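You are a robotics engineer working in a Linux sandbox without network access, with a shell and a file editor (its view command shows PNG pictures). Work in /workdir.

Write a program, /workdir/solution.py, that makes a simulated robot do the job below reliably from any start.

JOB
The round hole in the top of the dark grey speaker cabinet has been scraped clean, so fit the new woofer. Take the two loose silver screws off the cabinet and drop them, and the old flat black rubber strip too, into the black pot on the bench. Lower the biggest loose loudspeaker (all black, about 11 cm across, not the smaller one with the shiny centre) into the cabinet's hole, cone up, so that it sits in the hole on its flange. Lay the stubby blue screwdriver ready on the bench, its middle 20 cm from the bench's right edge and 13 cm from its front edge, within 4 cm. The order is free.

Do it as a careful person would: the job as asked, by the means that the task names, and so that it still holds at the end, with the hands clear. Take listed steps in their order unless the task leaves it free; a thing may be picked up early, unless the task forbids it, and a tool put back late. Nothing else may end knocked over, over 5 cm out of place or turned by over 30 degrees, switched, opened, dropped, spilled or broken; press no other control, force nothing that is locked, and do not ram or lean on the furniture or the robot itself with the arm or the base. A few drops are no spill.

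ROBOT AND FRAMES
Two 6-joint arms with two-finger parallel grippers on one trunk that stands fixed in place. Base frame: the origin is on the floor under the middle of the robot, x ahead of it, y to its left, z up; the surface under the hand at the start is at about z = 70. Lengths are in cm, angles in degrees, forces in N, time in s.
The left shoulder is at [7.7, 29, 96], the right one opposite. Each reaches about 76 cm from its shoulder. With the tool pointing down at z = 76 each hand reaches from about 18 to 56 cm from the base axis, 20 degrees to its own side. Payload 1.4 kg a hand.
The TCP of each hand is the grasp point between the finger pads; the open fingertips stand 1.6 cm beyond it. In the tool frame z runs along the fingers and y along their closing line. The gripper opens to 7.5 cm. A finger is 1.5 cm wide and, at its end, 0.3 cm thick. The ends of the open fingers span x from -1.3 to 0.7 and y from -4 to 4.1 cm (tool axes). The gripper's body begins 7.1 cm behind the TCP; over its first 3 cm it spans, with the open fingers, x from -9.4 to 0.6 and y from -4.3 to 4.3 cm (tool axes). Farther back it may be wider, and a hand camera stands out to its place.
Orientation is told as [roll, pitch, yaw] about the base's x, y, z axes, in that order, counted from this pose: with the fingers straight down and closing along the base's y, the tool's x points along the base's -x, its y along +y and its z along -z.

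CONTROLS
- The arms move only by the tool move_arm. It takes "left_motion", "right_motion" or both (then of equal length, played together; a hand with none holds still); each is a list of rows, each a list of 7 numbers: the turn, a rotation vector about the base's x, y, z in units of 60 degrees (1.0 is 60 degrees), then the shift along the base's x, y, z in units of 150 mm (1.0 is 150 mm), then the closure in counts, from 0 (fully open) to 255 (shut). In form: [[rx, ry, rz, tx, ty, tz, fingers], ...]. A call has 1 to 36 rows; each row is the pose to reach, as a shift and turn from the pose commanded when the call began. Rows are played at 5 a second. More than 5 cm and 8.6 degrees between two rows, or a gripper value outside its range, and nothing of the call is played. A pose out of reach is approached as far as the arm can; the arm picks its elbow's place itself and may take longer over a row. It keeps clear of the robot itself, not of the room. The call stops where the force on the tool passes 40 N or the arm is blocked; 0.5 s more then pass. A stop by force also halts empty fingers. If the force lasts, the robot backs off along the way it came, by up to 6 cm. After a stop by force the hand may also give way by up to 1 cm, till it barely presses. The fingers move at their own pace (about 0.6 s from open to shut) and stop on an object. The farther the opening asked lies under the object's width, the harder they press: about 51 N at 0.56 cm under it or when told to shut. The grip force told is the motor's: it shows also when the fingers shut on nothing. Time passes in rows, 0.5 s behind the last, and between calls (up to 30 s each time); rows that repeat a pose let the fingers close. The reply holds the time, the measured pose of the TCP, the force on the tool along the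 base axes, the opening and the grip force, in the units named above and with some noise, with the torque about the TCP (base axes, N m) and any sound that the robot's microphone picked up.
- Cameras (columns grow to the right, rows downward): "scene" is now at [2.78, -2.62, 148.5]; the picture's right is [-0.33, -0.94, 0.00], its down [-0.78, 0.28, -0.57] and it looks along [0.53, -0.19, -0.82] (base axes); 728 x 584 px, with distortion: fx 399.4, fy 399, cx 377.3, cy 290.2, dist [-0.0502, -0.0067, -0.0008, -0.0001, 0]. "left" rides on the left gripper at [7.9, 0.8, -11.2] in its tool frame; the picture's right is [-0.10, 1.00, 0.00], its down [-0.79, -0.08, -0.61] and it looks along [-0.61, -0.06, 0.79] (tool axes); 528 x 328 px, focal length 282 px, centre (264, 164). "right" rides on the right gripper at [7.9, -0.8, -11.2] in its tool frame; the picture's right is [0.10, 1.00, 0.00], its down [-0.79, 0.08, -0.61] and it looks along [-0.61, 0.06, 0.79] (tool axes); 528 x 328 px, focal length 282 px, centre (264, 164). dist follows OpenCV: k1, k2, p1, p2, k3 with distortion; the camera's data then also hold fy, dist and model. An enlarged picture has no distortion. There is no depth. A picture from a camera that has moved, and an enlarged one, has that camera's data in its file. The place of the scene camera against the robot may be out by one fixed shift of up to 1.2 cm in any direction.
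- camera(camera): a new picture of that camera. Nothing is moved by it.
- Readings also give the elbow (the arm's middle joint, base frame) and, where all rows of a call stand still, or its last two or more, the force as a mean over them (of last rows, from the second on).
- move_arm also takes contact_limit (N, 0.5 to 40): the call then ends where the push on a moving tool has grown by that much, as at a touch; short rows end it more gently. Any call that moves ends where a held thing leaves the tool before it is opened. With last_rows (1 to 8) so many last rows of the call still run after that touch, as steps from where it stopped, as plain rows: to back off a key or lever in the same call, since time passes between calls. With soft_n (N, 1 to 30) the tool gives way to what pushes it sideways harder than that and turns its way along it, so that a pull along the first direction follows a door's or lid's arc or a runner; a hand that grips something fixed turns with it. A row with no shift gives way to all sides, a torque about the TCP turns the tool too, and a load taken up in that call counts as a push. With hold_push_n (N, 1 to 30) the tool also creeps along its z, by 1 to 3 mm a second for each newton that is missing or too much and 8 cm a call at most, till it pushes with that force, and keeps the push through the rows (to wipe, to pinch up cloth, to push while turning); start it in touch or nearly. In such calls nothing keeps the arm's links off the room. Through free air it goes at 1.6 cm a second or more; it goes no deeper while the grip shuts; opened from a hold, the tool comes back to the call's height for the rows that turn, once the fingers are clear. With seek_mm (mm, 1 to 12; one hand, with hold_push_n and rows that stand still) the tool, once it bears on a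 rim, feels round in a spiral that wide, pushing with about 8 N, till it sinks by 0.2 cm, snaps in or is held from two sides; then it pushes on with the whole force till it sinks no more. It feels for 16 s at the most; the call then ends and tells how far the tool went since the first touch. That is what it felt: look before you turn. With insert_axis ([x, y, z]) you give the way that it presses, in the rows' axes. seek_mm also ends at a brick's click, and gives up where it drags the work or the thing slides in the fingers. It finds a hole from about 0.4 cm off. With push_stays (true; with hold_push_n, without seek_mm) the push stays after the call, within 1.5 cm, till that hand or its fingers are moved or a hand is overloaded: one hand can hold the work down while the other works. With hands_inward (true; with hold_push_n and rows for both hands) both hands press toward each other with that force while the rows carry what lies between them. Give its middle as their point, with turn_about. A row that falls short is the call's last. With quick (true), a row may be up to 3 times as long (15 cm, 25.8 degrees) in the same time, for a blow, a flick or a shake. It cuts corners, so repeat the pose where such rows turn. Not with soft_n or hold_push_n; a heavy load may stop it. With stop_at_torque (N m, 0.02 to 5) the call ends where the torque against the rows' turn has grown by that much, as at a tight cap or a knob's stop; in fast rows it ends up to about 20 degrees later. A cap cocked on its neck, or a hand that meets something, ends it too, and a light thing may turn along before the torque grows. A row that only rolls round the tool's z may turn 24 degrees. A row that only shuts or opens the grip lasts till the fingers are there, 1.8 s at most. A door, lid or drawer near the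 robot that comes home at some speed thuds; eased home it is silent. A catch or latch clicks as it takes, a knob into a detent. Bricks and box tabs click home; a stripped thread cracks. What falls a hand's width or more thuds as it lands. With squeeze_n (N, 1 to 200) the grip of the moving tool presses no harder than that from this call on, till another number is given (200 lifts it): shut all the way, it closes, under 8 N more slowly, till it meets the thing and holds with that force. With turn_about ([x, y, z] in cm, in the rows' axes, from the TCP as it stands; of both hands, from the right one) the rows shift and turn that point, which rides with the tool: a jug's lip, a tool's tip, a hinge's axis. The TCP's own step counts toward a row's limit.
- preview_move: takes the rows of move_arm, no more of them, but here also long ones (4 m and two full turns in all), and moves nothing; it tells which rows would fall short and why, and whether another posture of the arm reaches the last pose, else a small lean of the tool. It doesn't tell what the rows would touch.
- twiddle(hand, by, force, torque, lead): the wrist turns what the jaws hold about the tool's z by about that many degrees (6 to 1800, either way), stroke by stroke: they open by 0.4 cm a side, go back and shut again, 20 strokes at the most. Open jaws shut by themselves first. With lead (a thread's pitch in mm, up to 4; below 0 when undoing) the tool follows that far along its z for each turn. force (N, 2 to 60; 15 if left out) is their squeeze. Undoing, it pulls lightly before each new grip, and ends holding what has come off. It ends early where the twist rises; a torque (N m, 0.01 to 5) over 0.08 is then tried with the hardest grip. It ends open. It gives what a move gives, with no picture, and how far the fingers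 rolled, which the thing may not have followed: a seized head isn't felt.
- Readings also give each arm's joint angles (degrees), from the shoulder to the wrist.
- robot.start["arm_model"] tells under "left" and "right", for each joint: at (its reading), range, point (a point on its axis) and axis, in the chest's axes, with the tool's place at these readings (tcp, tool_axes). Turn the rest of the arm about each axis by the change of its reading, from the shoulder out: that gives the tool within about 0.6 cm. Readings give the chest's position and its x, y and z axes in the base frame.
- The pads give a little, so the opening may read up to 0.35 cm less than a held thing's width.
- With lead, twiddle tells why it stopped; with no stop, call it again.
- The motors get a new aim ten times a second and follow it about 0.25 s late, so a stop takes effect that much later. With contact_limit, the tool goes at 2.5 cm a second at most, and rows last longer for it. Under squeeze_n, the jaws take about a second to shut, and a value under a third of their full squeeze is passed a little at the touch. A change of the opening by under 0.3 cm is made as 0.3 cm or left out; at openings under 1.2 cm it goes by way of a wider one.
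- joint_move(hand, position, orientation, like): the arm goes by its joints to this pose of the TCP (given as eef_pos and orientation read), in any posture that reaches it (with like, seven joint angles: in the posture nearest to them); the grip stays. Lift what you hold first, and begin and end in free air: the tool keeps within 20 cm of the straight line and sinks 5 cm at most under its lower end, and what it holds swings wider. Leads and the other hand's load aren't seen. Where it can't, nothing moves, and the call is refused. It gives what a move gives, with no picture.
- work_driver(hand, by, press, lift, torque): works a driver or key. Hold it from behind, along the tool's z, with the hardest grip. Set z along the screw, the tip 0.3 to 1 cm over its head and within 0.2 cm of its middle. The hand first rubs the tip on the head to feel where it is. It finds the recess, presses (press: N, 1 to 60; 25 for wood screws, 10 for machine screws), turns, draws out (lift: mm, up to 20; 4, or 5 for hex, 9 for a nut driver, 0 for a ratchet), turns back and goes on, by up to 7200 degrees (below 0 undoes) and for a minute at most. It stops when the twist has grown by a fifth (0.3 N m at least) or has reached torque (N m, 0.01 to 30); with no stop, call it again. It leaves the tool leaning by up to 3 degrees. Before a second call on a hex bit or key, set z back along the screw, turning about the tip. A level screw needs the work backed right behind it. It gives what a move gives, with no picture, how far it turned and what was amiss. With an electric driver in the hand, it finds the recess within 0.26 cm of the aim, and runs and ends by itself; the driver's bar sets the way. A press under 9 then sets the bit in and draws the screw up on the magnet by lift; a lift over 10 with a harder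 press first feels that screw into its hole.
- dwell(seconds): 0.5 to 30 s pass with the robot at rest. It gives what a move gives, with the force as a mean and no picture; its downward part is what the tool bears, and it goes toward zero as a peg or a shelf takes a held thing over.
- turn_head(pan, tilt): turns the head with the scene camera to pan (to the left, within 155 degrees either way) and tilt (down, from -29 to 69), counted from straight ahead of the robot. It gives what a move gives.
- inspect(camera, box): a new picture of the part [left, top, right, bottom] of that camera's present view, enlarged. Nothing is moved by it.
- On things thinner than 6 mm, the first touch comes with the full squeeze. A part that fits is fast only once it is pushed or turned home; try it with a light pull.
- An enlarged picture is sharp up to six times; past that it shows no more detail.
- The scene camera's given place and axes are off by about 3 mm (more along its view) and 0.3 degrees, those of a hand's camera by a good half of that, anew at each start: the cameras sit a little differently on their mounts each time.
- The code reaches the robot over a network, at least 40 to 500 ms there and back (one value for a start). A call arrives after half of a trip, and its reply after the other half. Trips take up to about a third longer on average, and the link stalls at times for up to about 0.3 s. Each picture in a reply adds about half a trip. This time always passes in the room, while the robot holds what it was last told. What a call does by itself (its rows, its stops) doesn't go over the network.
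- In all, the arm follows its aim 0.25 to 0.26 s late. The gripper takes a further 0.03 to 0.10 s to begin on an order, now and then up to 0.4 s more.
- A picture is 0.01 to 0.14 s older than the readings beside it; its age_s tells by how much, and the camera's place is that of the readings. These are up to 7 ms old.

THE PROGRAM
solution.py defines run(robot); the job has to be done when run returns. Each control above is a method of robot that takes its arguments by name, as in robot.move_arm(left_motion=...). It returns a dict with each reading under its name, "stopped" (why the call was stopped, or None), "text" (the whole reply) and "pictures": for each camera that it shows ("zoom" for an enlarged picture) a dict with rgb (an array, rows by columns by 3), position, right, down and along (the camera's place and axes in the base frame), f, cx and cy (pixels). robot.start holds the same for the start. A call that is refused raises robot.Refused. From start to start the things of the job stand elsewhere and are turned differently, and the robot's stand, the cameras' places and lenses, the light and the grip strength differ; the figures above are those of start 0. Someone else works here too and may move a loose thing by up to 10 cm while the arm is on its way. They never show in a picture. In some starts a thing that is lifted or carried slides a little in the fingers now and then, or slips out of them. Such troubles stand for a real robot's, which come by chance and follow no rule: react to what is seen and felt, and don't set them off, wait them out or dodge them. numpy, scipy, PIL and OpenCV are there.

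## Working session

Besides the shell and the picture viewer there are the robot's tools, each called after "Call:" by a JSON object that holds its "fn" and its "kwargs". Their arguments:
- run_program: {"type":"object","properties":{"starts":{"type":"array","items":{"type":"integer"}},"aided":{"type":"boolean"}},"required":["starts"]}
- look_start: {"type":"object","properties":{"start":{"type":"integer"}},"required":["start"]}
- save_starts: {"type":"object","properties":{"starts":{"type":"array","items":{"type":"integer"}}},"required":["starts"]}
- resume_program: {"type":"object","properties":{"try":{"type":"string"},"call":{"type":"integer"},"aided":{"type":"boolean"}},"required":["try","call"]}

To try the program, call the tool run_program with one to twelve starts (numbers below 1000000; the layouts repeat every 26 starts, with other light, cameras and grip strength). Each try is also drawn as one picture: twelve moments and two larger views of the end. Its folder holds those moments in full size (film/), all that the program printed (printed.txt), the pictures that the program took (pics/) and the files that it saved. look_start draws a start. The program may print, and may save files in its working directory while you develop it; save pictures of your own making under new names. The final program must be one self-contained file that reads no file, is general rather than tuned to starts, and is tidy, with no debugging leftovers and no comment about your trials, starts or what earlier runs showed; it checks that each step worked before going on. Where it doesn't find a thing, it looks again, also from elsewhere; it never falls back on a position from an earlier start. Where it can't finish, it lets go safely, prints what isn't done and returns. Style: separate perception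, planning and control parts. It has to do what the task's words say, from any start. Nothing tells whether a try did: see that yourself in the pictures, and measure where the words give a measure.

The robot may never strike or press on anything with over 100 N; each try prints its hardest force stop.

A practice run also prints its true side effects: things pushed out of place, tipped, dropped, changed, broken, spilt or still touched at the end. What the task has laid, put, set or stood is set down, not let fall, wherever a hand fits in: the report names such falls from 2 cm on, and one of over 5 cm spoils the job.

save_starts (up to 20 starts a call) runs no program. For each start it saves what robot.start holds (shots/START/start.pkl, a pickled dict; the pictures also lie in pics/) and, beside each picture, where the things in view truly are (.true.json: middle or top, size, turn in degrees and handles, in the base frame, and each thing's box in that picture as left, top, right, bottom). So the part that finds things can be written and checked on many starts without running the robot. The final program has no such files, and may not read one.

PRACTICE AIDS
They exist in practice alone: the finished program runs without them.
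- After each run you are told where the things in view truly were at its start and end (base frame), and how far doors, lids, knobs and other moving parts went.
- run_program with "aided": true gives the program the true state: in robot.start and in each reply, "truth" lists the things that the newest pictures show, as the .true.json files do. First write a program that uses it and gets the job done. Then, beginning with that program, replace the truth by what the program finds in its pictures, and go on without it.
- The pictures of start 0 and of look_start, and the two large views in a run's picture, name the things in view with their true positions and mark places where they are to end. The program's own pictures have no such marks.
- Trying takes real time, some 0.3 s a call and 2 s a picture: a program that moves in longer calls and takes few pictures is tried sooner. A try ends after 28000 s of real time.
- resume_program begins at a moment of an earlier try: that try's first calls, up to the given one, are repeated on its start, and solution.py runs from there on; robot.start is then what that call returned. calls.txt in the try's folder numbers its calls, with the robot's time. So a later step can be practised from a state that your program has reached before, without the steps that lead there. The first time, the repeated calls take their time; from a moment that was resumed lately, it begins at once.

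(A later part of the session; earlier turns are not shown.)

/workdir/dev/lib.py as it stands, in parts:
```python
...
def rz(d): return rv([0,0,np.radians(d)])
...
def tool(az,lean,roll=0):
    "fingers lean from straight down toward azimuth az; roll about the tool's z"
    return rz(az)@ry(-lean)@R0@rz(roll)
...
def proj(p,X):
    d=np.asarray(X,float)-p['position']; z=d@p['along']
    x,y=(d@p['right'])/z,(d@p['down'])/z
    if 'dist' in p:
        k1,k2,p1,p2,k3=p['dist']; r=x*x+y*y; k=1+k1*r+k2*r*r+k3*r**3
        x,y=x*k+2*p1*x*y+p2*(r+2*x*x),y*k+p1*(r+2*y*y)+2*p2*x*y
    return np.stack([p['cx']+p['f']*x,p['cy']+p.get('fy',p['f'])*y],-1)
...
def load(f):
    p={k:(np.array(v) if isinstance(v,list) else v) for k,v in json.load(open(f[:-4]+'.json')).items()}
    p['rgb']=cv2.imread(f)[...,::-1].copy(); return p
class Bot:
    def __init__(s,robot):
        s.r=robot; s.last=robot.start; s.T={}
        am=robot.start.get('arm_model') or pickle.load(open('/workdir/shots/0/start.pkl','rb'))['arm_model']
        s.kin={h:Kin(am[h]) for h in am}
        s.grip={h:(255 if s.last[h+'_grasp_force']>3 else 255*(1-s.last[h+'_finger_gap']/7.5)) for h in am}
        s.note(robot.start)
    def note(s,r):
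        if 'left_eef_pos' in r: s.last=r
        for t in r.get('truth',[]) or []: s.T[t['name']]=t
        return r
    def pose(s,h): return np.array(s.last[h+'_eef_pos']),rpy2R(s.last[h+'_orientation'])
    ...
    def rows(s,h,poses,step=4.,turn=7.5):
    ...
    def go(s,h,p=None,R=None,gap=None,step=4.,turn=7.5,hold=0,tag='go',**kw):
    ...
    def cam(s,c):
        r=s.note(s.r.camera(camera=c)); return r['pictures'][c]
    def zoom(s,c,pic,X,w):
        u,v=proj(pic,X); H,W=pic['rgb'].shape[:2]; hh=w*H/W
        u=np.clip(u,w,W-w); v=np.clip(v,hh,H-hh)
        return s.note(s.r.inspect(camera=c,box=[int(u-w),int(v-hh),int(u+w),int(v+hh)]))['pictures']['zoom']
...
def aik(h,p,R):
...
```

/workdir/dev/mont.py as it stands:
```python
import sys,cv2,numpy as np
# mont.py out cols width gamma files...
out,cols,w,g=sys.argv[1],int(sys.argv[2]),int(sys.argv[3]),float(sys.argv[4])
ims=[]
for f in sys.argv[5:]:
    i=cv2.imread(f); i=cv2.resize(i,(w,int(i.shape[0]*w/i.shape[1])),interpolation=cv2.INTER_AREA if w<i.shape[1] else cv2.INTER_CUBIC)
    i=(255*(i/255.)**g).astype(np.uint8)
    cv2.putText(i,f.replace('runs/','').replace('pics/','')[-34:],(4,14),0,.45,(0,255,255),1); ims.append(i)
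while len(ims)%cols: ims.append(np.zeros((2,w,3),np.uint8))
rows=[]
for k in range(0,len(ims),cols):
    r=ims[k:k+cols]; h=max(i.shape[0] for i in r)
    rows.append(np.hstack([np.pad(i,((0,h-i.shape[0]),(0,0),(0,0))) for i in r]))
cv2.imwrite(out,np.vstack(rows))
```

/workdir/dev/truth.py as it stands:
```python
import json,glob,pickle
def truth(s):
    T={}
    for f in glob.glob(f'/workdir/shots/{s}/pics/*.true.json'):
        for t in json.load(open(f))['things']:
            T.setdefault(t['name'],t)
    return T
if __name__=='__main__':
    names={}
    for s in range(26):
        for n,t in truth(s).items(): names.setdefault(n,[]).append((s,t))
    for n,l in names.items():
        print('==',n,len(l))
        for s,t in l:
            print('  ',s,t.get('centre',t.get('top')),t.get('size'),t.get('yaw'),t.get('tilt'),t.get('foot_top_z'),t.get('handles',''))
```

Call:
{"fn": "resume_program", "kwargs": {"try": "006_start12", "call": 27, "aided": true}}

```text
start 12: the program ran to its end; ended at 62 s after 30 calls; force stops 0; side effects: none; picture: runs/007_start12/film.png
truly, at the start (base frame, cm): black rubber strip middle [33.9, 19.9, 70.1], turned 128.0 degrees; new four-inch woofer middle [45.3, 0.0, 72.4], turned 92.0 degrees; round woofer hole top [68.8, -8.7, 82.3], turned -54.0 degrees; stubby screwdriver middle [46.7, -21.1, 71.6], turned -169.0 degrees; repair bench top top [61.5, 34.8, 70.0], turned -90.0 degrees; low black pot middle [51.0, 19.1, 74.3], turned 17.0 degrees; iron socket switch middle [27.2, -10.0, 61.1], turned to -12.0 degrees (shut -12.0, open 12.0); right bench drawer middle [42.5, 18.0, 59.7], slid to 0.0 (shut 0.0, open 28.0); pink repair ticket middle [59.0, -3.8, 70.1], its own corners [[60.1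, -0.2, 70.0], [55.3, -3.8, 70.0], [57.9, -7.4, 70.0], [62.7, -3.9, 70.0]], 100% lying open
truly, at the end (base frame, cm): black rubber strip middle [33.9, 19.9, 70.1], turned 128.0 degrees; old screw middle [72.4, -1.5, 87.1], turned -84.0 degrees; old screw middle [68.1, -3.4, 87.1], turned -87.0 degrees; new four-inch woofer middle [71.3, -10.5, 84.8], turned 85.0 degrees; stubby screwdriver middle [46.7, -21.1, 71.6], turned -169.0 degrees; repair bench top top [61.5, 34.8, 70.0], turned -90.0 degrees; subwoofer cabinet middle [72.5, -8.9, 80.8], turned -48.0 degrees; pink repair ticket middle [59.0, -3.8, 70.1], its own corners [[60.1, -0.2, 70.0], [55.3, -3.8, 70.0], [57.9, -7.4, 70.0], [62.7, -3.9, 70.0]], 100% lying open; black flat screwdriver middle [78.3, -22.6, 72.9], turned -83.0 degrees; low black pot middle [51.0, 19.1, 74.3], turned 17.0 degrees; three-inch woofer middle [69.9, 24.4, 76.7], turned -78.0 degrees; amplifier board middle [65.6, 29.7, 76.6], turned -90.0 degrees; square speaker box middle [70.5, 25.3, 72.6], turned -90.0 degrees; right bench drawer middle [42.5, 18.0, 59.7], slid to 0.0 (shut 0.0, open 28.0); soldering iron middle [96.2, -19.4, 73.6], turned 141.0 degrees; small four-ohm driver middle [89.0, 18.8, 77.4], turned -10.0 degrees
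truly, parts that move: iron socket switch turns from -12 (shut) to 12 (open) degrees: -12 at the start, -12 to -12 on the way, -12 at the end; right bench drawer slides from 0 (shut) to 280 (open) mm: 0 at the start, 0 to 0 on the way, 0 at the end
go[40.29 -4.93 87.74] right t 37.4 [39.79, -5.39, 86.27] [59.2, 1.9, -44.4] F [2.9, 0.2, -8.9] T [-0.11, 0.03, -0.05] gap 0.19 52.1 q [22.3, 20.0, 0.0, 145.1, -42.0, 69.2, 79.2] 
   W [42.1, -2.3, 79.8] 96.0 34 in tool [ 0.3  -3.61  6.6 ]
go[ 44 -12  96] right t 40.0 [45.09, -11.06, 95.55] [87.5, 1.4, -48.7] F [-2.8, 0.9, -3.5] T [-0.3, 0.25, -0.09] gap 0.19 52.6 q [9.0, 24.9, 0.0, 147.0, -79.0, 57.6, 89.9] 
   W [49.6, -6.3, 91.8] 87.0 6 in tool [ 0.51 -3.48  6.69]
go[ 63.38 -12.64  93.8 ] right t 46.9 [63.25, -12.41, 93.13] [90.3, 0.2, -52.5] F [-7.5, -0.6, -1.3] T [-0.16, 0.11, -0.06] gap 0.19 52.1 q [4.9, 52.6, 0.0, 100.2, -63.1, 57.4, 90.4] 
   W [68.3, -7.8, 89.6] 83.0 3 in tool [ 0.57 -3.57  6.79]
go[ 63.75 -13.31  94.33] right t 48.3 [63.8, -13.03, 93.27] [89.5, 0.2, -54.1] F [3.1, 0.1, -9.3] T [-0.16, 0.13, -0.02] gap 0.19 52.2 q [4.5, 52.1, 0.0, 99.8, -61.4, 58.5, 89.9] 
   W [68.8, -8.4, 89.4] 82.0 4 in tool [ 0.81 -3.81  6.8 ]
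go[ 63.8  -13.33  91.67] right t 49.9 [63.88, -13.49, 92.92] [90.2, -0.1, -54.5] F [-2.3, 0.2, -1.3] T [-0.22, 0.37, -0.03] gap 0.19 52.3 q [4.0, 53.0, 0.0, 99.8, -63.0, 58.4, 90.0] 
   W [69.0, -9.0, 89.3] 81.0 3 in tool [ 0.69 -3.64  6.76]
go[ 63.68 -13.19  89.92] right t 52.1 [63.73, -13.33, 92.4] [94.1, -1.6, -53.5] F [-5.3, -0.2, 1.8] T [-0.11, 0.26, -0.01] gap 0.19 51.8 q [3.9, 56.8, 0.0, 98.5, -70.1, 57.4, 91.0] 
   W [69.1, -8.9, 89.4] 82.0 1 in tool [ 0.45 -3.48  6.72]
go[ 63.43 -13.13  88.6 ] right t 54.5 [63.6, -13.26, 92.11] [95.6, -2.0, -53.6] F [-3.2, -1.2, 3.0] T [0.14, 0.11, 0.02] gap 0.19 51.8 q [4.0, 58.2, 0.0, 98.4, -73.2, 57.6, 91.5] 
   W [69.1, -8.9, 89.5] 82.0 3 in tool [ 0.34 -3.27  6.73]
go[ 63.3  -13.06  87.71] right t 57.1 [63.62, -13.24, 91.71] [96.6, -1.8, -53.6] F [-5.9, -3.7, 6.7] T [0.24, 0.19, 0.18] gap 0.19 52.1 q [4.1, 59.8, 0.0, 97.7, -75.2, 57.8, 92.3] 
   W [69.1, -8.9, 89.5] 82.0 5 in tool [ 0.31 -2.99  6.69]
go[ 63.62 -13.24  91.71] right t 58.8 [63.68, -13.22, 89.52] [93.8, -1.5, -54.3] F [-0.9, -1.4, 1.5] T [-0.02, 0.3, -0.03] gap 1.34 0.0 q [4.3, 61.3, 0.0, 97.7, -73.5, 58.5, 90.8] 
   W [71.3, -10.5, 84.8] 85.0 0 in tool [-2.11 -5.28  7.44]
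go[ 59.63 -16.16  89.52] right t 62.2 [59.41, -15.79, 86.49] [89.2, -0.1, -54.8] F [3.0, 0.8, -2.3] T [0.06, -0.01, -0.07] gap 1.38 0.0 q [1.4, 58.5, 0.0, 110.8, -78.2, 56.2, 89.3] 
   W [71.3, -10.5, 84.8] 85.0 0 in tool [-2.53 -1.52 12.79]
```

```bash
cd /workdir; ls runs/007_start12/pics/*.png | xargs -n1 basename | tr '\n' ' '; python3 dev/mont.py /tmp/a.png 3 528 0.6 $(ls runs/007_start12/pics/*.png | tail -n 17 | sed -n '1p;2p;3p;10p;11p;12p;13p;14p;16p')
```

```text
035_right.png 037_right.png 042_right.png 045_right.png 046_left.png 048_right.png 049_left.png 051_right.png 052_left.png 055_right.png 056_left.png 058_right.png 059_left.png 060_zoom.png 062_right.png 063_zoom.png 066_right.png 067_zoom.png 
```

View /tmp/a.png

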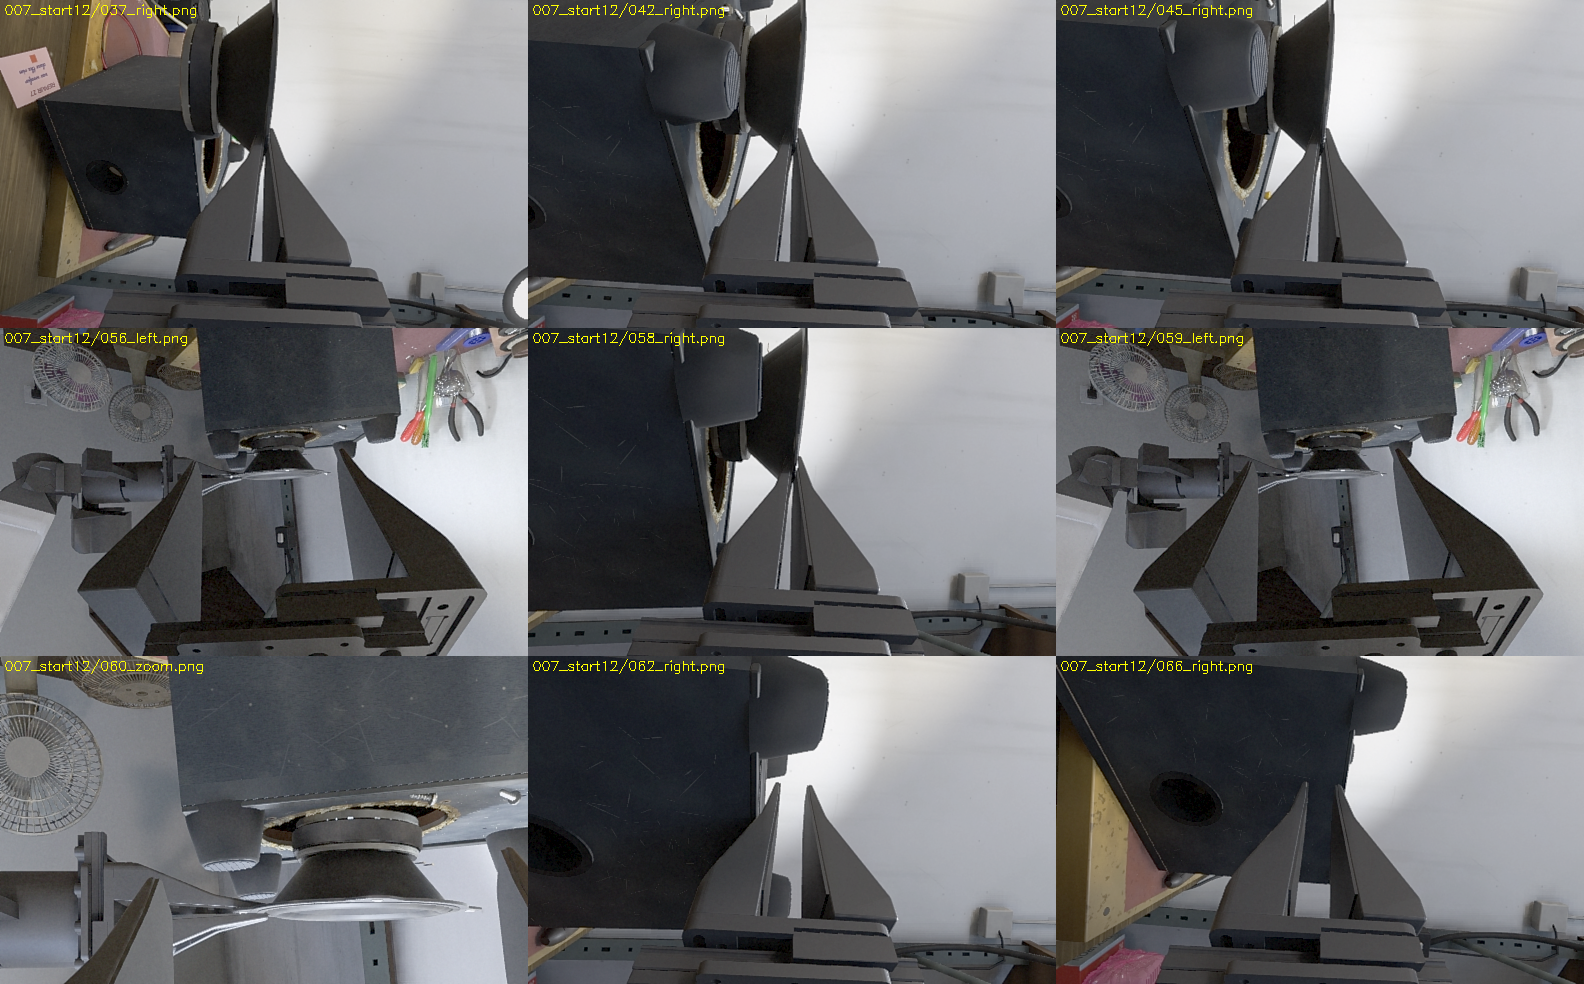

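```bash
cd /workdir; cat > solution.py <<'E'
import sys,time; sys.path.insert(0,'/workdir/dev')
from lib import *
def run(robot):
    b=Bot(robot); rng=np.random.default_rng(1)
    L=b.rows('left',[([31,36,103],tool(15,20)),([15,52,104],tool(68,22))]); R=b.rows('right',[([31,-36,103],tool(-15,20)),([15,-52,104],tool(-68,22))])
    n=max(len(L),len(R)); b.note(robot.move_arm(left_motion=(L+L[-1:]*n)[:n],right_motion=(R+R[-1:]*n)[:n]))
    b.note(robot.turn_head(pan=45,tilt=52)); b.cam('scene')
    b.note(robot.turn_head(pan=-45,tilt=52)); b.cam('scene')
    b.note(robot.turn_head(pan=0,tilt=52)); p=b.cam('scene')
    screws=[]
    for n,w in (('subwoofer cabinet',15),('new four-inch woofer',11),('stubby screwdriver',11),('black rubber strip',11),('low black pot',11)):
        c=np.array(b.T[n]['centre'])+rng.uniform(-1,1,3)
        if 'cab' in n: c[2]=87
        b.zoom('scene',p,c,w*p['f']/((c-p['position'])@p['along']))
        if 'cab' in n: screws=[t for t in robot.inspect(camera='scene',box=[int(x) for x in np.r_[proj(p,c)-[45,36],proj(p,c)+[45,36]]])['truth'] if t['name']=='old screw']
    H=b.T['round woofer hole']
    print([(np.round(rz(-54-H['yaw'])@(np.array(t['centre'])-H['top']),1).tolist(),t['tilt']) for t in screws])
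    json.dump({**b.T,'screws':screws},open('truth.json','w'))
E
```

```text
(no output)
```

Call:
{"fn": "run_program", "kwargs": {"starts": [26,27,28,29,30,31,32,33,34,35,36,37], "aided": true}}

```text
start 26: the program ran to its end; ended at 14 s after 13 calls; force stops 0; side effects: none; picture: runs/008_start26/film.png
truly, at the start (base frame, cm): black rubber strip middle [35.0, 5.2, 70.1], turned -161.0 degrees; new four-inch woofer middle [30.4, -7.2, 72.4], turned 78.0 degrees; round woofer hole top [63.8, -8.7, 82.3], turned -54.0 degrees; stubby screwdriver middle [41.0, -18.2, 71.6], turned -98.0 degrees; repair bench top top [56.5, 34.8, 70.0], turned -90.0 degrees; low black pot middle [50.0, 16.3, 74.3], turned 85.0 degrees; pink repair ticket middle [54.0, -3.8, 70.1], its own corners [[55.1, -0.2, 70.0], [50.3, -3.8, 70.0], [52.9, -7.4, 70.0], [57.7, -3.9, 70.0]], 100% lying open; subwoofer cabinet middle [65.7, -7.3, 80.8], turned -54.0 degrees; right bench drawer middle [37.5, 18.0, 59.7], slid to 0.0 (shut 0.0, open 28.0)
truly, at the end (base frame, cm): black rubber strip middle [35.0, 5.2, 70.1], turned -161.0 degrees; new four-inch woofer middle [30.4, -7.2, 72.4], turned 78.0 degrees; round woofer hole top [63.8, -8.7, 82.3], turned -54.0 degrees; stubby screwdriver middle [41.0, -18.2, 71.6], turned -98.0 degrees; repair bench top top [56.5, 34.8, 70.0], turned -90.0 degrees
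truly, parts that move: right bench drawer slides from 0 (shut) to 280 (open) mm: 0 at the start, 0 to 0 on the way, 0 at the end
[([1.9, 8.9, 5.3], 0), ([-2.6, 6.9, 5.3], 0)]

start 27: the program ran to its end; ended at 14 s after 13 calls; force stops 0; side effects: none; picture: runs/008_start27/film.png
truly, at the start (base frame, cm): black rubber strip middle [33.1, 24.3, 70.1], turned -108.0 degrees; new four-inch woofer middle [22.8, -3.0, 72.4], turned 20.0 degrees; round woofer hole top [58.8, -8.7, 82.3], turned -54.0 degrees; stubby screwdriver middle [35.6, -20.9, 71.6], turned -45.0 degrees; repair bench top top [51.5, 34.8, 70.0], turned -90.0 degrees; low black pot middle [42.9, 26.1, 74.3], turned -29.0 degrees; pink repair ticket middle [49.0, -3.8, 70.1], its own corners [[50.1, -0.2, 70.0], [45.3, -3.7, 70.0], [47.9, -7.4, 70.0], [52.7, -3.9, 70.0]], 100% lying open; subwoofer cabinet middle [60.7, -7.3, 80.8], turned -54.0 degrees; amplifier board middle [55.6, 29.7, 76.6], turned -90.0 degrees
truly, at the end (base frame, cm): black rubber strip middle [33.1, 24.3, 70.1], turned -108.0 degrees; new four-inch woofer middle [22.8, -3.0, 72.4], turned 20.0 degrees; round woofer hole top [58.8, -8.7, 82.3], turned -54.0 degrees; stubby screwdriver middle [35.6, -20.9, 71.6], turned -45.0 degrees; repair bench top top [51.5, 34.8, 70.0], turned -90.0 degrees
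[([1.9, 8.9, 5.3], 0), ([-2.6, 6.9, 5.3], 0)]

start 28: the program crashed; ended at 0 s after 1 calls; force stops 0; side effects: none; picture: runs/008_start28/film.png
truly, at the start (base frame, cm): black rubber strip middle [31.9, -1.7, 70.1], turned 88.0 degrees; black pot top [52.3, -16.1, 70.4], turned 13.0 degrees; old screw middle [50.1, -42.8, 87.6], turned -135.0 degrees; old screw middle [45.5, -41.0, 87.6], turned -135.0 degrees; new four-inch woofer middle [27.7, -22.8, 72.4], turned 159.0 degrees; round woofer hole top [42.5, -47.7, 82.3], turned -99.0 degrees; stubby screwdriver middle [19.1, -38.5, 71.6], turned -93.0 degrees; repair bench top top [68.1, -11.8, 70.0], turned -135.0 degrees; subwoofer cabinet middle [44.8, -48.1, 80.8], turned -99.0 degrees; pink repair ticket middle [39.0, -37.3, 70.1], its own corners [[42.3, -35.6, 70.0], [36.4, -34.6, 70.0], [35.7, -39.1, 70.0], [41.6, -40.0, 70.0]], 100% lying open; red speaker wire middle [54.0, -39.2, 72.3]; black speaker wire middle [54.2, -38.9, 72.4]; black flat screwdriver middle [39.4, -64.3, 72.9], turned -128.0 degrees; low black pot middle [52.3, -16.1, 74.3], turned 13.0 degrees; terminal tag middle [62.3, -24.5, 75.1], turned -85.0 degrees; short cream wire middle [64.3, -28.9, 75.1], turned -135.0 degrees
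truly, at the end (base frame, cm): black rubber strip middle [31.9, -1.7, 70.1], turned 88.0 degrees; black pot top [52.3, -16.1, 70.4], turned 13.0 degrees; old screw middle [50.1, -42.8, 87.6], turned -135.0 degrees; old screw middle [45.5, -41.0, 87.6], turned -135.0 degrees; new four-inch woofer middle [27.7, -22.8, 72.4], turned 159.0 degrees; round woofer hole top [42.5, -47.7, 82.3], turned -99.0 degrees; stubby screwdriver middle [19.1, -38.5, 71.6], turned -93.0 degrees; repair bench top top [68.1, -11.8, 70.0], turned -135.0 degrees; subwoofer cabinet middle [44.8, -48.1, 80.8], turned -99.0 degrees; pink repair ticket middle [39.0, -37.3, 70.1], its own corners [[42.3, -35.6, 70.0], [36.4, -34.6, 70.0], [35.7, -39.1, 70.0], [41.6, -40.0, 70.0]], 100% lying open; red speaker wire middle [54.0, -39.2, 72.3]; black speaker wire middle [54.2, -38.9, 72.4]; black flat screwdriver middle [39.4, -64.3, 72.9], turned -128.0 degrees; low black pot middle [52.3, -16.1, 74.3], turned 13.0 degrees; terminal tag middle [62.3, -24.5, 75.1], turned -85.0 degrees; short cream wire middle [64.3, -28.9, 75.1], turned -135.0 degrees
Traceback (most recent call last):
  File "solution.py", line 6, in run
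    n=max(len(L),len(R)); b.note(robot.move_arm(left_motion=(L+L[-1:]*n)[:n],right_motion=(R+R[-1:]*n)[:n]))
                                 ~~~~~~~~~~~~~~^^^^^^^^^^^^^^^^^^^^^^^^^^^^^^^^^^^^^^^^^^^^^^^^^^^^^^^^^^^^
Refused: -0.3400000000000192 is not a number from 0 to 255

start 29: the program crashed; ended at 0 s after 1 calls; force stops 0; side effects: none; picture: runs/008_start29/film.png
truly, at the start (base frame, cm): black rubber strip middle [35.5, 23.3, 70.1], turned -100.0 degrees; black pot top [47.4, 21.1, 70.4], turned 16.0 degrees; new four-inch woofer middle [28.2, -9.6, 72.4], turned -65.0 degrees; round woofer hole top [63.8, -3.7, 82.3], turned -54.0 degrees; stubby screwdriver middle [40.9, -13.9, 71.6], turned 98.0 degrees; repair bench top top [56.5, 39.8, 70.0], turned -90.0 degrees; low black pot middle [47.4, 21.1, 74.3], turned 16.0 degrees; pink repair ticket middle [54.0, 1.2, 70.1], its own corners [[55.1, 4.8, 70.0], [50.3, 1.2, 70.0], [52.9, -2.4, 70.0], [57.7, 1.1, 70.0]], 100% lying open; right bench drawer middle [37.5, 23.0, 59.7], slid to 0.0 (shut 0.0, open 28.0); subwoofer cabinet middle [65.7, -2.3, 80.8], turned -54.0 degrees; amplifier board middle [60.6, 34.7, 76.6], turned -90.0 degrees
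truly, at the end (base frame, cm): black rubber strip middle [35.5, 23.3, 70.1], turned -100.0 degrees; black pot top [47.4, 21.1, 70.4], turned 16.0 degrees; new four-inch woofer middle [28.2, -9.6, 72.4], turned -65.0 degrees; round woofer hole top [63.8, -3.7, 82.3], turned -54.0 degrees; stubby screwdriver middle [40.9, -13.9, 71.6], turned 98.0 degrees; repair bench top top [56.5, 39.8, 70.0], turned -90.0 degrees; low black pot middle [47.4, 21.1, 74.3], turned 16.0 degrees; pink repair ticket middle [54.0, 1.2, 70.1], its own corners [[55.1, 4.8, 70.0], [50.3, 1.2, 70.0], [52.9, -2.4, 70.0], [57.7, 1.1, 70.0]], 100% lying open; right bench drawer middle [37.5, 23.0, 59.7], slid to 0.0 (shut 0.0, open 28.0); subwoofer cabinet middle [65.7, -2.3, 80.8], turned -54.0 degrees; amplifier board middle [60.6, 34.7, 76.6], turned -90.0 degrees
truly, parts that move: right bench drawer slides from 0 (shut) to 280 (open) mm: 0 at the start, 0 to 0 on the way, 0 at the end
Traceback (most recent call last):
  File "solution.py", line 6, in run
    n=max(len(L),len(R)); b.note(robot.move_arm(left_motion=(L+L[-1:]*n)[:n],right_motion=(R+R[-1:]*n)[:n]))
                                 ~~~~~~~~~~~~~~^^^^^^^^^^^^^^^^^^^^^^^^^^^^^^^^^^^^^^^^^^^^^^^^^^^^^^^^^^^^
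Refused: -0.3400000000000192 is not a number from 0 to 255

start 30: the program crashed; ended at 11 s after 7 calls; force stops 0; side effects: none; picture: runs/008_start30/film.png
truly, at the start (base frame, cm): black rubber strip middle [28.3, 14.1, 70.1], turned 75.0 degrees; new four-inch woofer middle [41.4, -0.1, 72.4], turned 154.0 degrees; stubby screwdriver middle [45.9, -14.3, 71.6], turned -91.0 degrees; repair bench top top [61.5, 39.8, 70.0], turned -90.0 degrees; low black pot middle [47.5, 15.9, 74.3], turned 123.0 degrees; iron socket switch middle [27.2, -5.0, 61.1], turned to -12.0 degrees (shut -12.0, open 12.0)
truly, at the end (base frame, cm): black rubber strip middle [28.3, 14.1, 70.1], turned 75.0 degrees; new four-inch woofer middle [41.4, -0.1, 72.4], turned 154.0 degrees; round woofer hole top [68.8, -3.7, 82.3], turned -54.0 degrees; stubby screwdriver middle [45.9, -14.3, 71.6], turned -91.0 degrees; repair bench top top [61.5, 39.8, 70.0], turned -90.0 degrees
truly, parts that move: iron socket switch turns from -12 (shut) to 12 (open) degrees: -12 at the start, -12 to -12 on the way, -12 at the end
Traceback (most recent call last):
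  File "solution.py", line 12, in run
    c=np.array(b.T[n]['centre'])+rng.uniform(-1,1,3)
               ~~~^^^
KeyError: 'subwoofer cabinet'

start 31: the program crashed; ended at 9 s after 7 calls; force stops 0; side effects: none; picture: runs/008_start31/film.png
truly, at the start (base frame, cm): black rubber strip middle [37.6, 14.6, 70.1], turned 142.0 degrees; new four-inch woofer middle [31.9, -3.1, 72.4], turned -124.0 degrees; stubby screwdriver middle [47.2, -13.4, 71.6], turned -63.0 degrees; low black pot middle [52.9, 28.0, 74.3], turned 67.0 degrees; iron socket switch middle [27.2, -5.0, 61.1], turned to -12.0 degrees (shut -12.0, open 12.0); right bench drawer middle [42.5, 23.0, 59.7], slid to 0.0 (shut 0.0, open 28.0)
truly, at the end (base frame, cm): black rubber strip middle [37.6, 14.6, 70.1], turned 142.0 degrees; new four-inch woofer middle [31.9, -3.1, 72.4], turned -124.0 degrees; round woofer hole top [68.8, -3.7, 82.3], turned -54.0 degrees; stubby screwdriver middle [47.2, -13.4, 71.6], turned -63.0 degrees; repair bench top top [61.5, 39.8, 70.0], turned -90.0 degrees
truly, parts that move: iron socket switch turns from -12 (shut) to 12 (open) degrees: -12 at the start, -12 to -12 on the way, -12 at the end; right bench drawer slides from 0 (shut) to 280 (open) mm: 0 at the start, 0 to 0 on the way, 0 at the end
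Traceback (most recent call last):
  File "solution.py", line 12, in run
    c=np.array(b.T[n]['centre'])+rng.uniform(-1,1,3)
               ~~~^^^
KeyError: 'subwoofer cabinet'

start 32: the program crashed; ended at 10 s after 7 calls; force stops 0; side effects: none; picture: runs/008_start32/film.png
truly, at the start (base frame, cm): black rubber strip middle [28.2, 12.8, 70.1], turned -51.0 degrees; new four-inch woofer middle [38.5, 9.6, 72.4], turned 93.0 degrees; stubby screwdriver middle [48.9, -8.8, 71.6], turned -50.0 degrees; repair bench top top [61.5, 44.8, 70.0], turned -90.0 degrees; low black pot middle [47.7, 26.8, 74.3], turned 158.0 degrees; iron socket switch middle [27.2, 0.0, 61.1], turned to -12.0 degrees (shut -12.0, open 12.0); pink repair ticket middle [59.0, 6.2, 70.1], its own corners [[60.1, 9.8, 70.0], [55.3, 6.2, 70.0], [57.9, 2.6, 70.0], [62.8, 6.1, 70.0]], 100% lying open
truly, at the end (base frame, cm): black rubber strip middle [28.2, 12.8, 70.1], turned -51.0 degrees; new four-inch woofer middle [38.5, 9.6, 72.4], turned 93.0 degrees; round woofer hole top [68.8, 1.3, 82.3], turned -54.0 degrees; stubby screwdriver middle [48.9, -8.8, 71.6], turned -50.0 degrees; repair bench top top [61.5, 44.8, 70.0], turned -90.0 degrees
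truly, parts that move: iron socket switch turns from -12 (shut) to 12 (open) degrees: -12 at the start, -12 to -12 on the way, -12 at the end
Traceback (most recent call last):
  File "solution.py", line 12, in run
    c=np.array(b.T[n]['centre'])+rng.uniform(-1,1,3)
               ~~~^^^
KeyError: 'subwoofer cabinet'

start 33: the program ran to its end; ended at 10 s after 13 calls; force stops 0; side effects: none; picture: runs/008_start33/film.png
truly, at the start (base frame, cm): black rubber strip middle [22.7, 11.7, 70.1], turned -10.0 degrees; black pot top [37.7, 17.5, 70.4], turned 36.0 degrees; new four-inch woofer middle [28.0, -6.1, 72.4], turned -91.0 degrees; round woofer hole top [58.8, -8.7, 82.3], turned -54.0 degrees; stubby screwdriver middle [38.5, -18.1, 71.6], turned -27.0 degrees; repair bench top top [51.5, 34.8, 70.0], turned -90.0 degrees; low black pot middle [37.7, 17.5, 74.3], turned 36.0 degrees; pink repair ticket middle [49.0, -3.8, 70.1], its own corners [[50.1, -0.2, 70.0], [45.3, -3.8, 70.0], [47.9, -7.4, 70.0], [52.7, -3.9, 70.0]], 100% lying open; subwoofer cabinet middle [60.7, -7.3, 80.8], turned -54.0 degrees; terminal tag middle [56.4, 21.8, 75.1], turned -40.0 degrees; amplifier board middle [55.6, 29.7, 76.6], turned -90.0 degrees; three-inch woofer middle [59.9, 24.4, 76.7], turned -78.0 degrees; short cream wire middle [60.9, 20.1, 75.1], turned -90.0 degrees
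truly, at the end (base frame, cm): black rubber strip middle [22.7, 11.7, 70.1], turned -10.0 degrees; black pot top [37.7, 17.5, 70.4], turned 36.0 degrees; new four-inch woofer middle [28.0, -6.1, 72.4], turned -91.0 degrees; round woofer hole top [58.8, -8.7, 82.3], turned -54.0 degrees; stubby screwdriver middle [38.5, -18.1, 71.6], turned -27.0 degrees; repair bench top top [51.5, 34.8, 70.0], turned -90.0 degrees
[([1.9, 8.9, 5.3], 0), ([-2.6, 6.9, 5.3], 0)]

start 34: the program crashed; ended at 10 s after 7 calls; force stops 0; side effects: none; picture: runs/008_start34/film.png
truly, at the start (base frame, cm): black rubber strip middle [30.6, 18.1, 70.1], turned 1.0 degrees; new four-inch woofer middle [33.1, -2.9, 72.4], turned -45.0 degrees; stubby screwdriver middle [49.2, -13.0, 71.6], turned 25.0 degrees; repair bench top top [61.5, 39.8, 70.0], turned -90.0 degrees; low black pot middle [46.7, 29.3, 74.3], turned 10.0 degrees; iron socket switch middle [27.2, -5.0, 61.1], turned to -12.0 degrees (shut -12.0, open 12.0); right bench drawer middle [42.5, 23.0, 59.7], slid to 0.0 (shut 0.0, open 28.0)
truly, at the end (base frame, cm): black rubber strip middle [30.6, 18.1, 70.1], turned 1.0 degrees; new four-inch woofer middle [33.1, -2.9, 72.4], turned -45.0 degrees; round woofer hole top [68.8, -3.7, 82.3], turned -54.0 degrees; stubby screwdriver middle [49.2, -13.0, 71.6], turned 25.0 degrees; repair bench top top [61.5, 39.8, 70.0], turned -90.0 degrees
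truly, parts that move: iron socket switch turns from -12 (shut) to 12 (open) degrees: -12 at the start, -12 to -12 on the way, -12 at the end; right bench drawer slides from 0 (shut) to 280 (open) mm: 0 at the start, 0 to 0 on the way, 0 at the end
Traceback (most recent call last):
  File "solution.py", line 12, in run
    c=np.array(b.T[n]['centre'])+rng.uniform(-1,1,3)
               ~~~^^^
KeyError: 'subwoofer cabinet'

start 35: the program crashed; ended at 10 s after 7 calls; force stops 0; side effects: none; picture: runs/008_start35/film.png
truly, at the start (base frame, cm): black rubber strip middle [37.2, 11.3, 70.1], turned -154.0 degrees; new four-inch woofer middle [37.1, -3.2, 72.4], turned -176.0 degrees; round woofer hole top [63.8, -8.7, 82.3], turned -54.0 degrees; stubby screwdriver middle [39.7, -17.4, 71.6], turned 99.0 degrees; repair bench top top [56.5, 34.8, 70.0], turned -90.0 degrees; low black pot middle [46.6, 21.3, 74.3], turned -173.0 degrees; terminal tag middle [61.4, 21.8, 75.1], turned -40.0 degrees; amplifier board middle [60.6, 29.7, 76.6], turned -90.0 degrees; pink repair ticket middle [54.0, -3.8, 70.1], its own corners [[55.1, -0.2, 70.0], [50.3, -3.7, 70.0], [52.9, -7.4, 70.0], [57.7, -3.9, 70.0]], 100% lying open; three-inch woofer middle [64.9, 24.4, 76.7], turned -78.0 degrees; radio volume knob middle [59.1, 41.0, 80.6], turned to 0.0 degrees (shut 0.0, open 270.0)
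truly, at the end (base frame, cm): black rubber strip middle [37.2, 11.3, 70.1], turned -154.0 degrees; new four-inch woofer middle [37.1, -3.2, 72.4], turned -176.0 degrees; round woofer hole top [63.8, -8.7, 82.3], turned -54.0 degrees; stubby screwdriver middle [39.7, -17.4, 71.6], turned 99.0 degrees; repair bench top top [56.5, 34.8, 70.0], turned -90.0 degrees
truly, parts that move: radio volume knob turns from 0 (shut) to 270 (open) degrees: 0 at the start, 0 to 0 on the way, 0 at the end
Traceback (most recent call last):
  File "solution.py", line 12, in run
    c=np.array(b.T[n]['centre'])+rng.uniform(-1,1,3)
               ~~~^^^
KeyError: 'subwoofer cabinet'

start 36: the program crashed; ended at 10 s after 7 calls; force stops 0; side effects: none; picture: runs/008_start36/film.png
truly, at the start (base frame, cm): black rubber strip middle [41.8, 10.2, 70.1], turned -11.0 degrees; new four-inch woofer middle [43.6, -3.3, 72.4], turned 57.0 degrees; round woofer hole top [68.8, -8.7, 82.3], turned -54.0 degrees; stubby screwdriver middle [47.8, -19.7, 71.6], turned 109.0 degrees; low black pot middle [50.4, 23.3, 74.3], turned 105.0 degrees; iron socket switch middle [27.2, -10.0, 61.1], turned to -12.0 degrees (shut -12.0, open 12.0); right bench drawer middle [42.5, 18.0, 59.7], slid to 0.0 (shut 0.0, open 28.0); pink repair ticket middle [59.0, -3.8, 70.1], its own corners [[60.1, -0.2, 70.0], [55.3, -3.8, 70.0], [57.9, -7.4, 70.0], [62.7, -3.9, 70.0]], 100% lying open
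truly, at the end (base frame, cm): black rubber strip middle [41.8, 10.2, 70.1], turned -11.0 degrees; new four-inch woofer middle [43.6, -3.3, 72.4], turned 57.0 degrees; round woofer hole top [68.8, -8.7, 82.3], turned -54.0 degrees; stubby screwdriver middle [47.8, -19.7, 71.6], turned 109.0 degrees; repair bench top top [61.5, 34.8, 70.0], turned -90.0 degrees
truly, parts that move: iron socket switch turns from -12 (shut) to 12 (open) degrees: -12 at the start, -12 to -12 on the way, -12 at the end; right bench drawer slides from 0 (shut) to 280 (open) mm: 0 at the start, 0 to 0 on the way, 0 at the end
Traceback (most recent call last):
  File "solution.py", line 12, in run
    c=np.array(b.T[n]['centre'])+rng.uniform(-1,1,3)
               ~~~^^^
KeyError: 'subwoofer cabinet'

start 37: the program crashed; ended at 11 s after 7 calls; force stops 0; side effects: none; picture: runs/008_start37/film.png
truly, at the start (base frame, cm): black rubber strip middle [38.3, 21.2, 70.1], turned -88.0 degrees; new four-inch woofer middle [34.0, -12.2, 72.4], turned 89.0 degrees; stubby screwdriver middle [47.2, -12.6, 71.6], turned 28.0 degrees; repair bench top top [61.5, 39.8, 70.0], turned -90.0 degrees; low black pot middle [47.2, 23.3, 74.3], turned 35.0 degrees; iron socket switch middle [27.2, -5.0, 61.1], turned to -12.0 degrees (shut -12.0, open 12.0); right bench drawer middle [42.5, 23.0, 59.7], slid to 0.0 (shut 0.0, open 28.0); pink repair ticket middle [59.0, 1.2, 70.1], its own corners [[60.1, 4.8, 70.0], [55.3, 1.2, 70.0], [57.9, -2.4, 70.0], [62.7, 1.1, 70.0]], 100% lying open
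truly, at the end (base frame, cm): black rubber strip middle [38.3, 21.2, 70.1], turned -88.0 degrees; new four-inch woofer middle [34.0, -12.2, 72.4], turned 89.0 degrees; round woofer hole top [68.8, -3.7, 82.3], turned -54.0 degrees; stubby screwdriver middle [47.2, -12.6, 71.6], turned 28.0 degrees; repair bench top top [61.5, 39.8, 70.0], turned -90.0 degrees
truly, parts that move: iron socket switch turns from -12 (shut) to 12 (open) degrees: -12 at the start, -12 to -12 on the way, -12 at the end; right bench drawer slides from 0 (shut) to 280 (open) mm: 0 at the start, 0 to 0 on the way, 0 at the end
Traceback (most recent call last):
  File "solution.py", line 12, in run
    c=np.array(b.T[n]['centre'])+rng.uniform(-1,1,3)
               ~~~^^^
KeyError: 'subwoofer cabinet'
```

```bash
cd /workdir; sed -i "s|else 255\*(1-s.last\[h+'_finger_gap'\]/7.5))|else max(0,255*(1-s.last[h+'_finger_gap']/7.5)))|" dev/lib.py
cat >> dev/truth.py <<'E'
import numpy as np
def full(s):
    "true places of layout s%26"
    T=truth(s%26); yaw=-45. if s%26==2 else 0.
    c,n=np.cos(np.radians(yaw)),np.sin(np.radians(yaw)); R=np.array([[c,-n,0],[n,c,0],[0,0,1]])
    if 'repair bench top' in T: o=np.array(T['repair bench top']['top'])-R@[56.5,34.8,70]
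    else: o=np.array(T['round woofer hole']['top'])-R@[63.8,-8.7,82.3]
    f=lambda p:R@p+o
    g=lambda n:(np.array(T[n]['centre']),T[n]['yaw']) if n in T else None
    return dict(yaw=yaw,hole=f([63.8,-8.7,86.9]),cab=f([65.7,-7.3,86.9]),screws=[f([61.2,-1.8,87.6]),f([65.7,.2,87.6])],corner=f([21,-27.2,70]),goal=f([34,-7.2,70]),
      woofer=g('new four-inch woofer'),strip=g('black rubber strip'),driver=g('stubby screwdriver'),pot=g('low black pot'),f=f)
def which(start):
    best=None
    for s in range(26):
        S=pickle.load(open(f'/workdir/shots/{s}/start.pkl','rb'))
        d=sum(np.abs(np.array(S[k])-start[k]).sum() for k in ('left_eef_pos','right_eef_pos'))
        if 'truth' in start: d=np.abs(np.array([t for t in start['truth'] if 'strip' in t['name']][0]['centre'])-full(s)['strip'][0]).sum()
        if best is None or d<best[0]: best=(d,s)
    return best[1]
E
cat > solution.py <<'E'
import sys,time; sys.path.insert(0,'/workdir/dev')
from lib import *; from truth import *
def run(robot):
    b=Bot(robot); rng=np.random.default_rng(1); F=full(which(robot.start))
    L=b.rows('left',[([31,36,103],tool(15,20)),([15,52,104],tool(68,22))]); R=b.rows('right',[([31,-36,103],tool(-15,20)),([15,-52,104],tool(-68,22))])
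    n=max(len(L),len(R)); b.note(robot.move_arm(left_motion=(L+L[-1:]*n)[:n],right_motion=(R+R[-1:]*n)[:n]))
    b.note(robot.turn_head(pan=45,tilt=52)); b.cam('scene')
    b.note(robot.turn_head(pan=-45,tilt=52)); b.cam('scene')
    b.note(robot.turn_head(pan=0,tilt=52)); p=b.cam('scene')
    for c,w in ((F['cab'],15),(F['cab'],10),(F['woofer'][0],11),(F['driver'][0],11),(F['strip'][0],11),(F['pot'][0],11)):
        c=c+rng.uniform(-1,1,3)
        b.zoom('scene',p,c,w*p['f']/((c-p['position'])@p['along']))
    h='left'; S=F['screws'][1]; d=S[:2]-[6,30]; az=np.degrees(np.arctan2(d[1],d[0]))-8; u=rz(az)[:,0]
    lean=min(l for l in range(35,80) if aik(h,S+[0,0,1],tool(az,l))[1]>12); R=tool(az,lean); print(az,lean)
    b.go(h,[33,30,103],tool(0,30),gap=2.4,tag='')
    for back,up in ((6,8),(3,4),(2,2.2),(3,.8)):
        t=S-u*back+[0,0,up]; b.go(h,t,R,step=2.5,tag='')
        e=[]
        for k in range(3): e.append(np.round(b.pose(h)[0]-t,2).tolist()); b.go(h,t,R,tag='')
        if up<3: print(e)
        q=b.cam(h); b.zoom(h,q,S,90)
    b.zoom('scene',p,S,40)
E
python3 -c "
import sys; sys.path.insert(0,'dev')
from truth import *; print(full(28)['screws'], full(5)['hole'])"
```

```text
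[array([ 45.54329368, -41.00351006,  87.6       ]), array([ 50.13948776, -42.77127702,  87.6       ])] [68.8 -3.7 86.9]
```

Call:
{"fn": "run_program", "kwargs": {"starts": [36], "aided": true}}

```text
start 36: the program crashed; ended at 0 s after 0 calls; force stops 0; side effects: none; picture: runs/009_start36/film.png
truly, at the start (base frame, cm): black rubber strip middle [41.8, 10.2, 70.1], turned -11.0 degrees; new four-inch woofer middle [43.6, -3.3, 72.4], turned 57.0 degrees; round woofer hole top [68.8, -8.7, 82.3], turned -54.0 degrees; stubby screwdriver middle [47.8, -19.7, 71.6], turned 109.0 degrees; low black pot middle [50.4, 23.3, 74.3], turned 105.0 degrees; iron socket switch middle [27.2, -10.0, 61.1], turned to -12.0 degrees (shut -12.0, open 12.0); right bench drawer middle [42.5, 18.0, 59.7], slid to 0.0 (shut 0.0, open 28.0); pink repair ticket middle [59.0, -3.8, 70.1], its own corners [[60.1, -0.2, 70.0], [55.3, -3.8, 70.0], [57.9, -7.4, 70.0], [62.7, -3.9, 70.0]], 100% lying open
truly, at the end (base frame, cm): black rubber strip middle [41.8, 10.2, 70.1], turned -11.0 degrees; new four-inch woofer middle [43.6, -3.3, 72.4], turned 57.0 degrees; round woofer hole top [68.8, -8.7, 82.3], turned -54.0 degrees; stubby screwdriver middle [47.8, -19.7, 71.6], turned 109.0 degrees; low black pot middle [50.4, 23.3, 74.3], turned 105.0 degrees; iron socket switch middle [27.2, -10.0, 61.1], turned to -12.0 degrees (shut -12.0, open 12.0); right bench drawer middle [42.5, 18.0, 59.7], slid to 0.0 (shut 0.0, open 28.0); pink repair ticket middle [59.0, -3.8, 70.1], its own corners [[60.1, -0.2, 70.0], [55.3, -3.8, 70.0], [57.9, -7.4, 70.0], [62.7, -3.9, 70.0]], 100% lying open
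truly, parts that move: iron socket switch turns from -12 (shut) to 12 (open) degrees: -12 at the start, -12 to -12 on the way, -12 at the end; right bench drawer slides from 0 (shut) to 280 (open) mm: 0 at the start, 0 to 0 on the way, 0 at the end
Traceback (most recent call last):
  File "solution.py", line 4, in run
    b=Bot(robot); rng=np.random.default_rng(1); F=full(which(robot.start))
                                                       ~~~~~^^^^^^^^^^^^^
  File "/workdir/dev/truth.py", line 32, in which
    if 'truth' in start: d=np.abs(np.array([t for t in start['truth'] if 'strip' in t['name']][0]['centre'])-full(s)['strip'][0]).sum()
                                                                                                             ~~~~^^^
  File "/workdir/dev/truth.py", line 22, in full
    else: o=np.array(T['round woofer hole']['top'])-R@[63.8,-8.7,82.3]
                     ~^^^^^^^^^^^^^^^^^^^^^
KeyError: 'round woofer hole'
```

```bash
cd /workdir; python3 - <<'E'
s=open('dev/truth.py').read()
s=s.replace("    else: o=np.array(T['round","    elif 'iron socket switch' in T: o=np.array(T['iron socket switch']['centre'])-R@[22.2,-10,61.1]\n    else: o=np.array(T['round")
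open('dev/truth.py','w').write(s)
import sys; sys.path.insert(0,'dev')
from truth import *
print([tuple(np.round(full(s)['hole'][:2]).astype(int).tolist()) for s in range(26)])
E
```

```text
[(64, -9), (59, -9), (43, -48), (64, -4), (69, -4), (69, -4), (69, 1), (59, -9), (69, -4), (64, -9), (69, -9), (69, -4), (69, -9), (69, -9), (64, -9), (69, -4), (59, -9), (69, -4), (69, -4), (69, -4), (64, -4), (64, -4), (69, -9), (64, -9), (69, -4), (64, -4)]
```

Call:
{"fn": "run_program", "kwargs": {"starts": [36], "aided": true}}

```text
start 36: the program ran to its end; ended at 34 s after 39 calls; force stops 0; side effects: cabinet is still touched; picture: runs/010_start36/film.png
truly, at the start (base frame, cm): black rubber strip middle [41.8, 10.2, 70.1], turned -11.0 degrees; new four-inch woofer middle [43.6, -3.3, 72.4], turned 57.0 degrees; round woofer hole top [68.8, -8.7, 82.3], turned -54.0 degrees; stubby screwdriver middle [47.8, -19.7, 71.6], turned 109.0 degrees; low black pot middle [50.4, 23.3, 74.3], turned 105.0 degrees; iron socket switch middle [27.2, -10.0, 61.1], turned to -12.0 degrees (shut -12.0, open 12.0); right bench drawer middle [42.5, 18.0, 59.7], slid to 0.0 (shut 0.0, open 28.0); pink repair ticket middle [59.0, -3.8, 70.1], its own corners [[60.1, -0.2, 70.0], [55.3, -3.8, 70.0], [57.9, -7.4, 70.0], [62.7, -3.9, 70.0]], 100% lying open
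truly, at the end (base frame, cm): black rubber strip middle [41.8, 10.2, 70.1], turned -11.0 degrees; old screw middle [70.7, 0.2, 87.6], turned -90.0 degrees; old screw middle [66.2, -1.8, 87.6], turned -90.0 degrees; new four-inch woofer middle [43.6, -3.3, 72.4], turned 57.0 degrees; round woofer hole top [68.8, -8.7, 82.3], turned -54.0 degrees; stubby screwdriver middle [47.8, -19.7, 71.6], turned 109.0 degrees; subwoofer cabinet middle [70.7, -7.3, 80.8], turned -54.0 degrees; red speaker wire middle [70.9, 5.4, 72.3]; black speaker wire middle [70.9, 5.8, 72.4]; pink repair ticket middle [59.0, -3.8, 70.1], its own corners [[60.1, -0.2, 70.0], [55.3, -3.8, 70.0], [57.9, -7.4, 70.0], [62.7, -3.9, 70.0]], 100% lying open; square speaker box middle [70.5, 25.3, 72.6], turned -90.0 degrees; black flat screwdriver middle [78.3, -22.6, 72.9], turned -83.0 degrees; amplifier board middle [65.6, 29.7, 76.6], turned -90.0 degrees; low black pot middle [50.4, 23.3, 74.3], turned 105.0 degrees; gas lighter middle [94.7, 6.1, 72.7], turned 132.0 degrees; timber block middle [94.8, 12.3, 73.7], turned -5.0 degrees
truly, parts that move: iron socket switch turns from -12 (shut) to 12 (open) degrees: -12 at the start, -12 to -12 on the way, -12 at the end; right bench drawer slides from 0 (shut) to 280 (open) mm: 0 at the start, 0 to 0 on the way, 0 at the end; radio volume knob turns from 0 (shut) to 270 (open) degrees: 0 at the start, 0 to 0 on the way, 0 at the end; radio tuning knob turns from 0 (shut) to 270 (open) degrees: 0 at the start, 0 to 0 on the way, 0 at the end; radio tone knob turns from 0 (shut) to 270 (open) degrees: 0 at the start, 0 to 0 on the way, 0 at the end; radio mode slider slides from 0 (shut) to 12 (open) mm: 0 at the start, 0 to 0 on the way, 0 at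 the end
-32.7301983056592 61
[[-0.17, 0.13, 0.83], [0.0, -0.03, -0.49], [0.07, -0.09, -0.25]]
[[0.26, -0.24, 0.54], [0.15, -0.2, 0.39], [-0.02, -0.0, 0.3]]
```

```bash
cd /workdir; python3 dev/mont.py /tmp/a.png 3 528 0.8 $(ls runs/010_start36/pics/*.png | tail -n 9)
```

```text
(no output)
```

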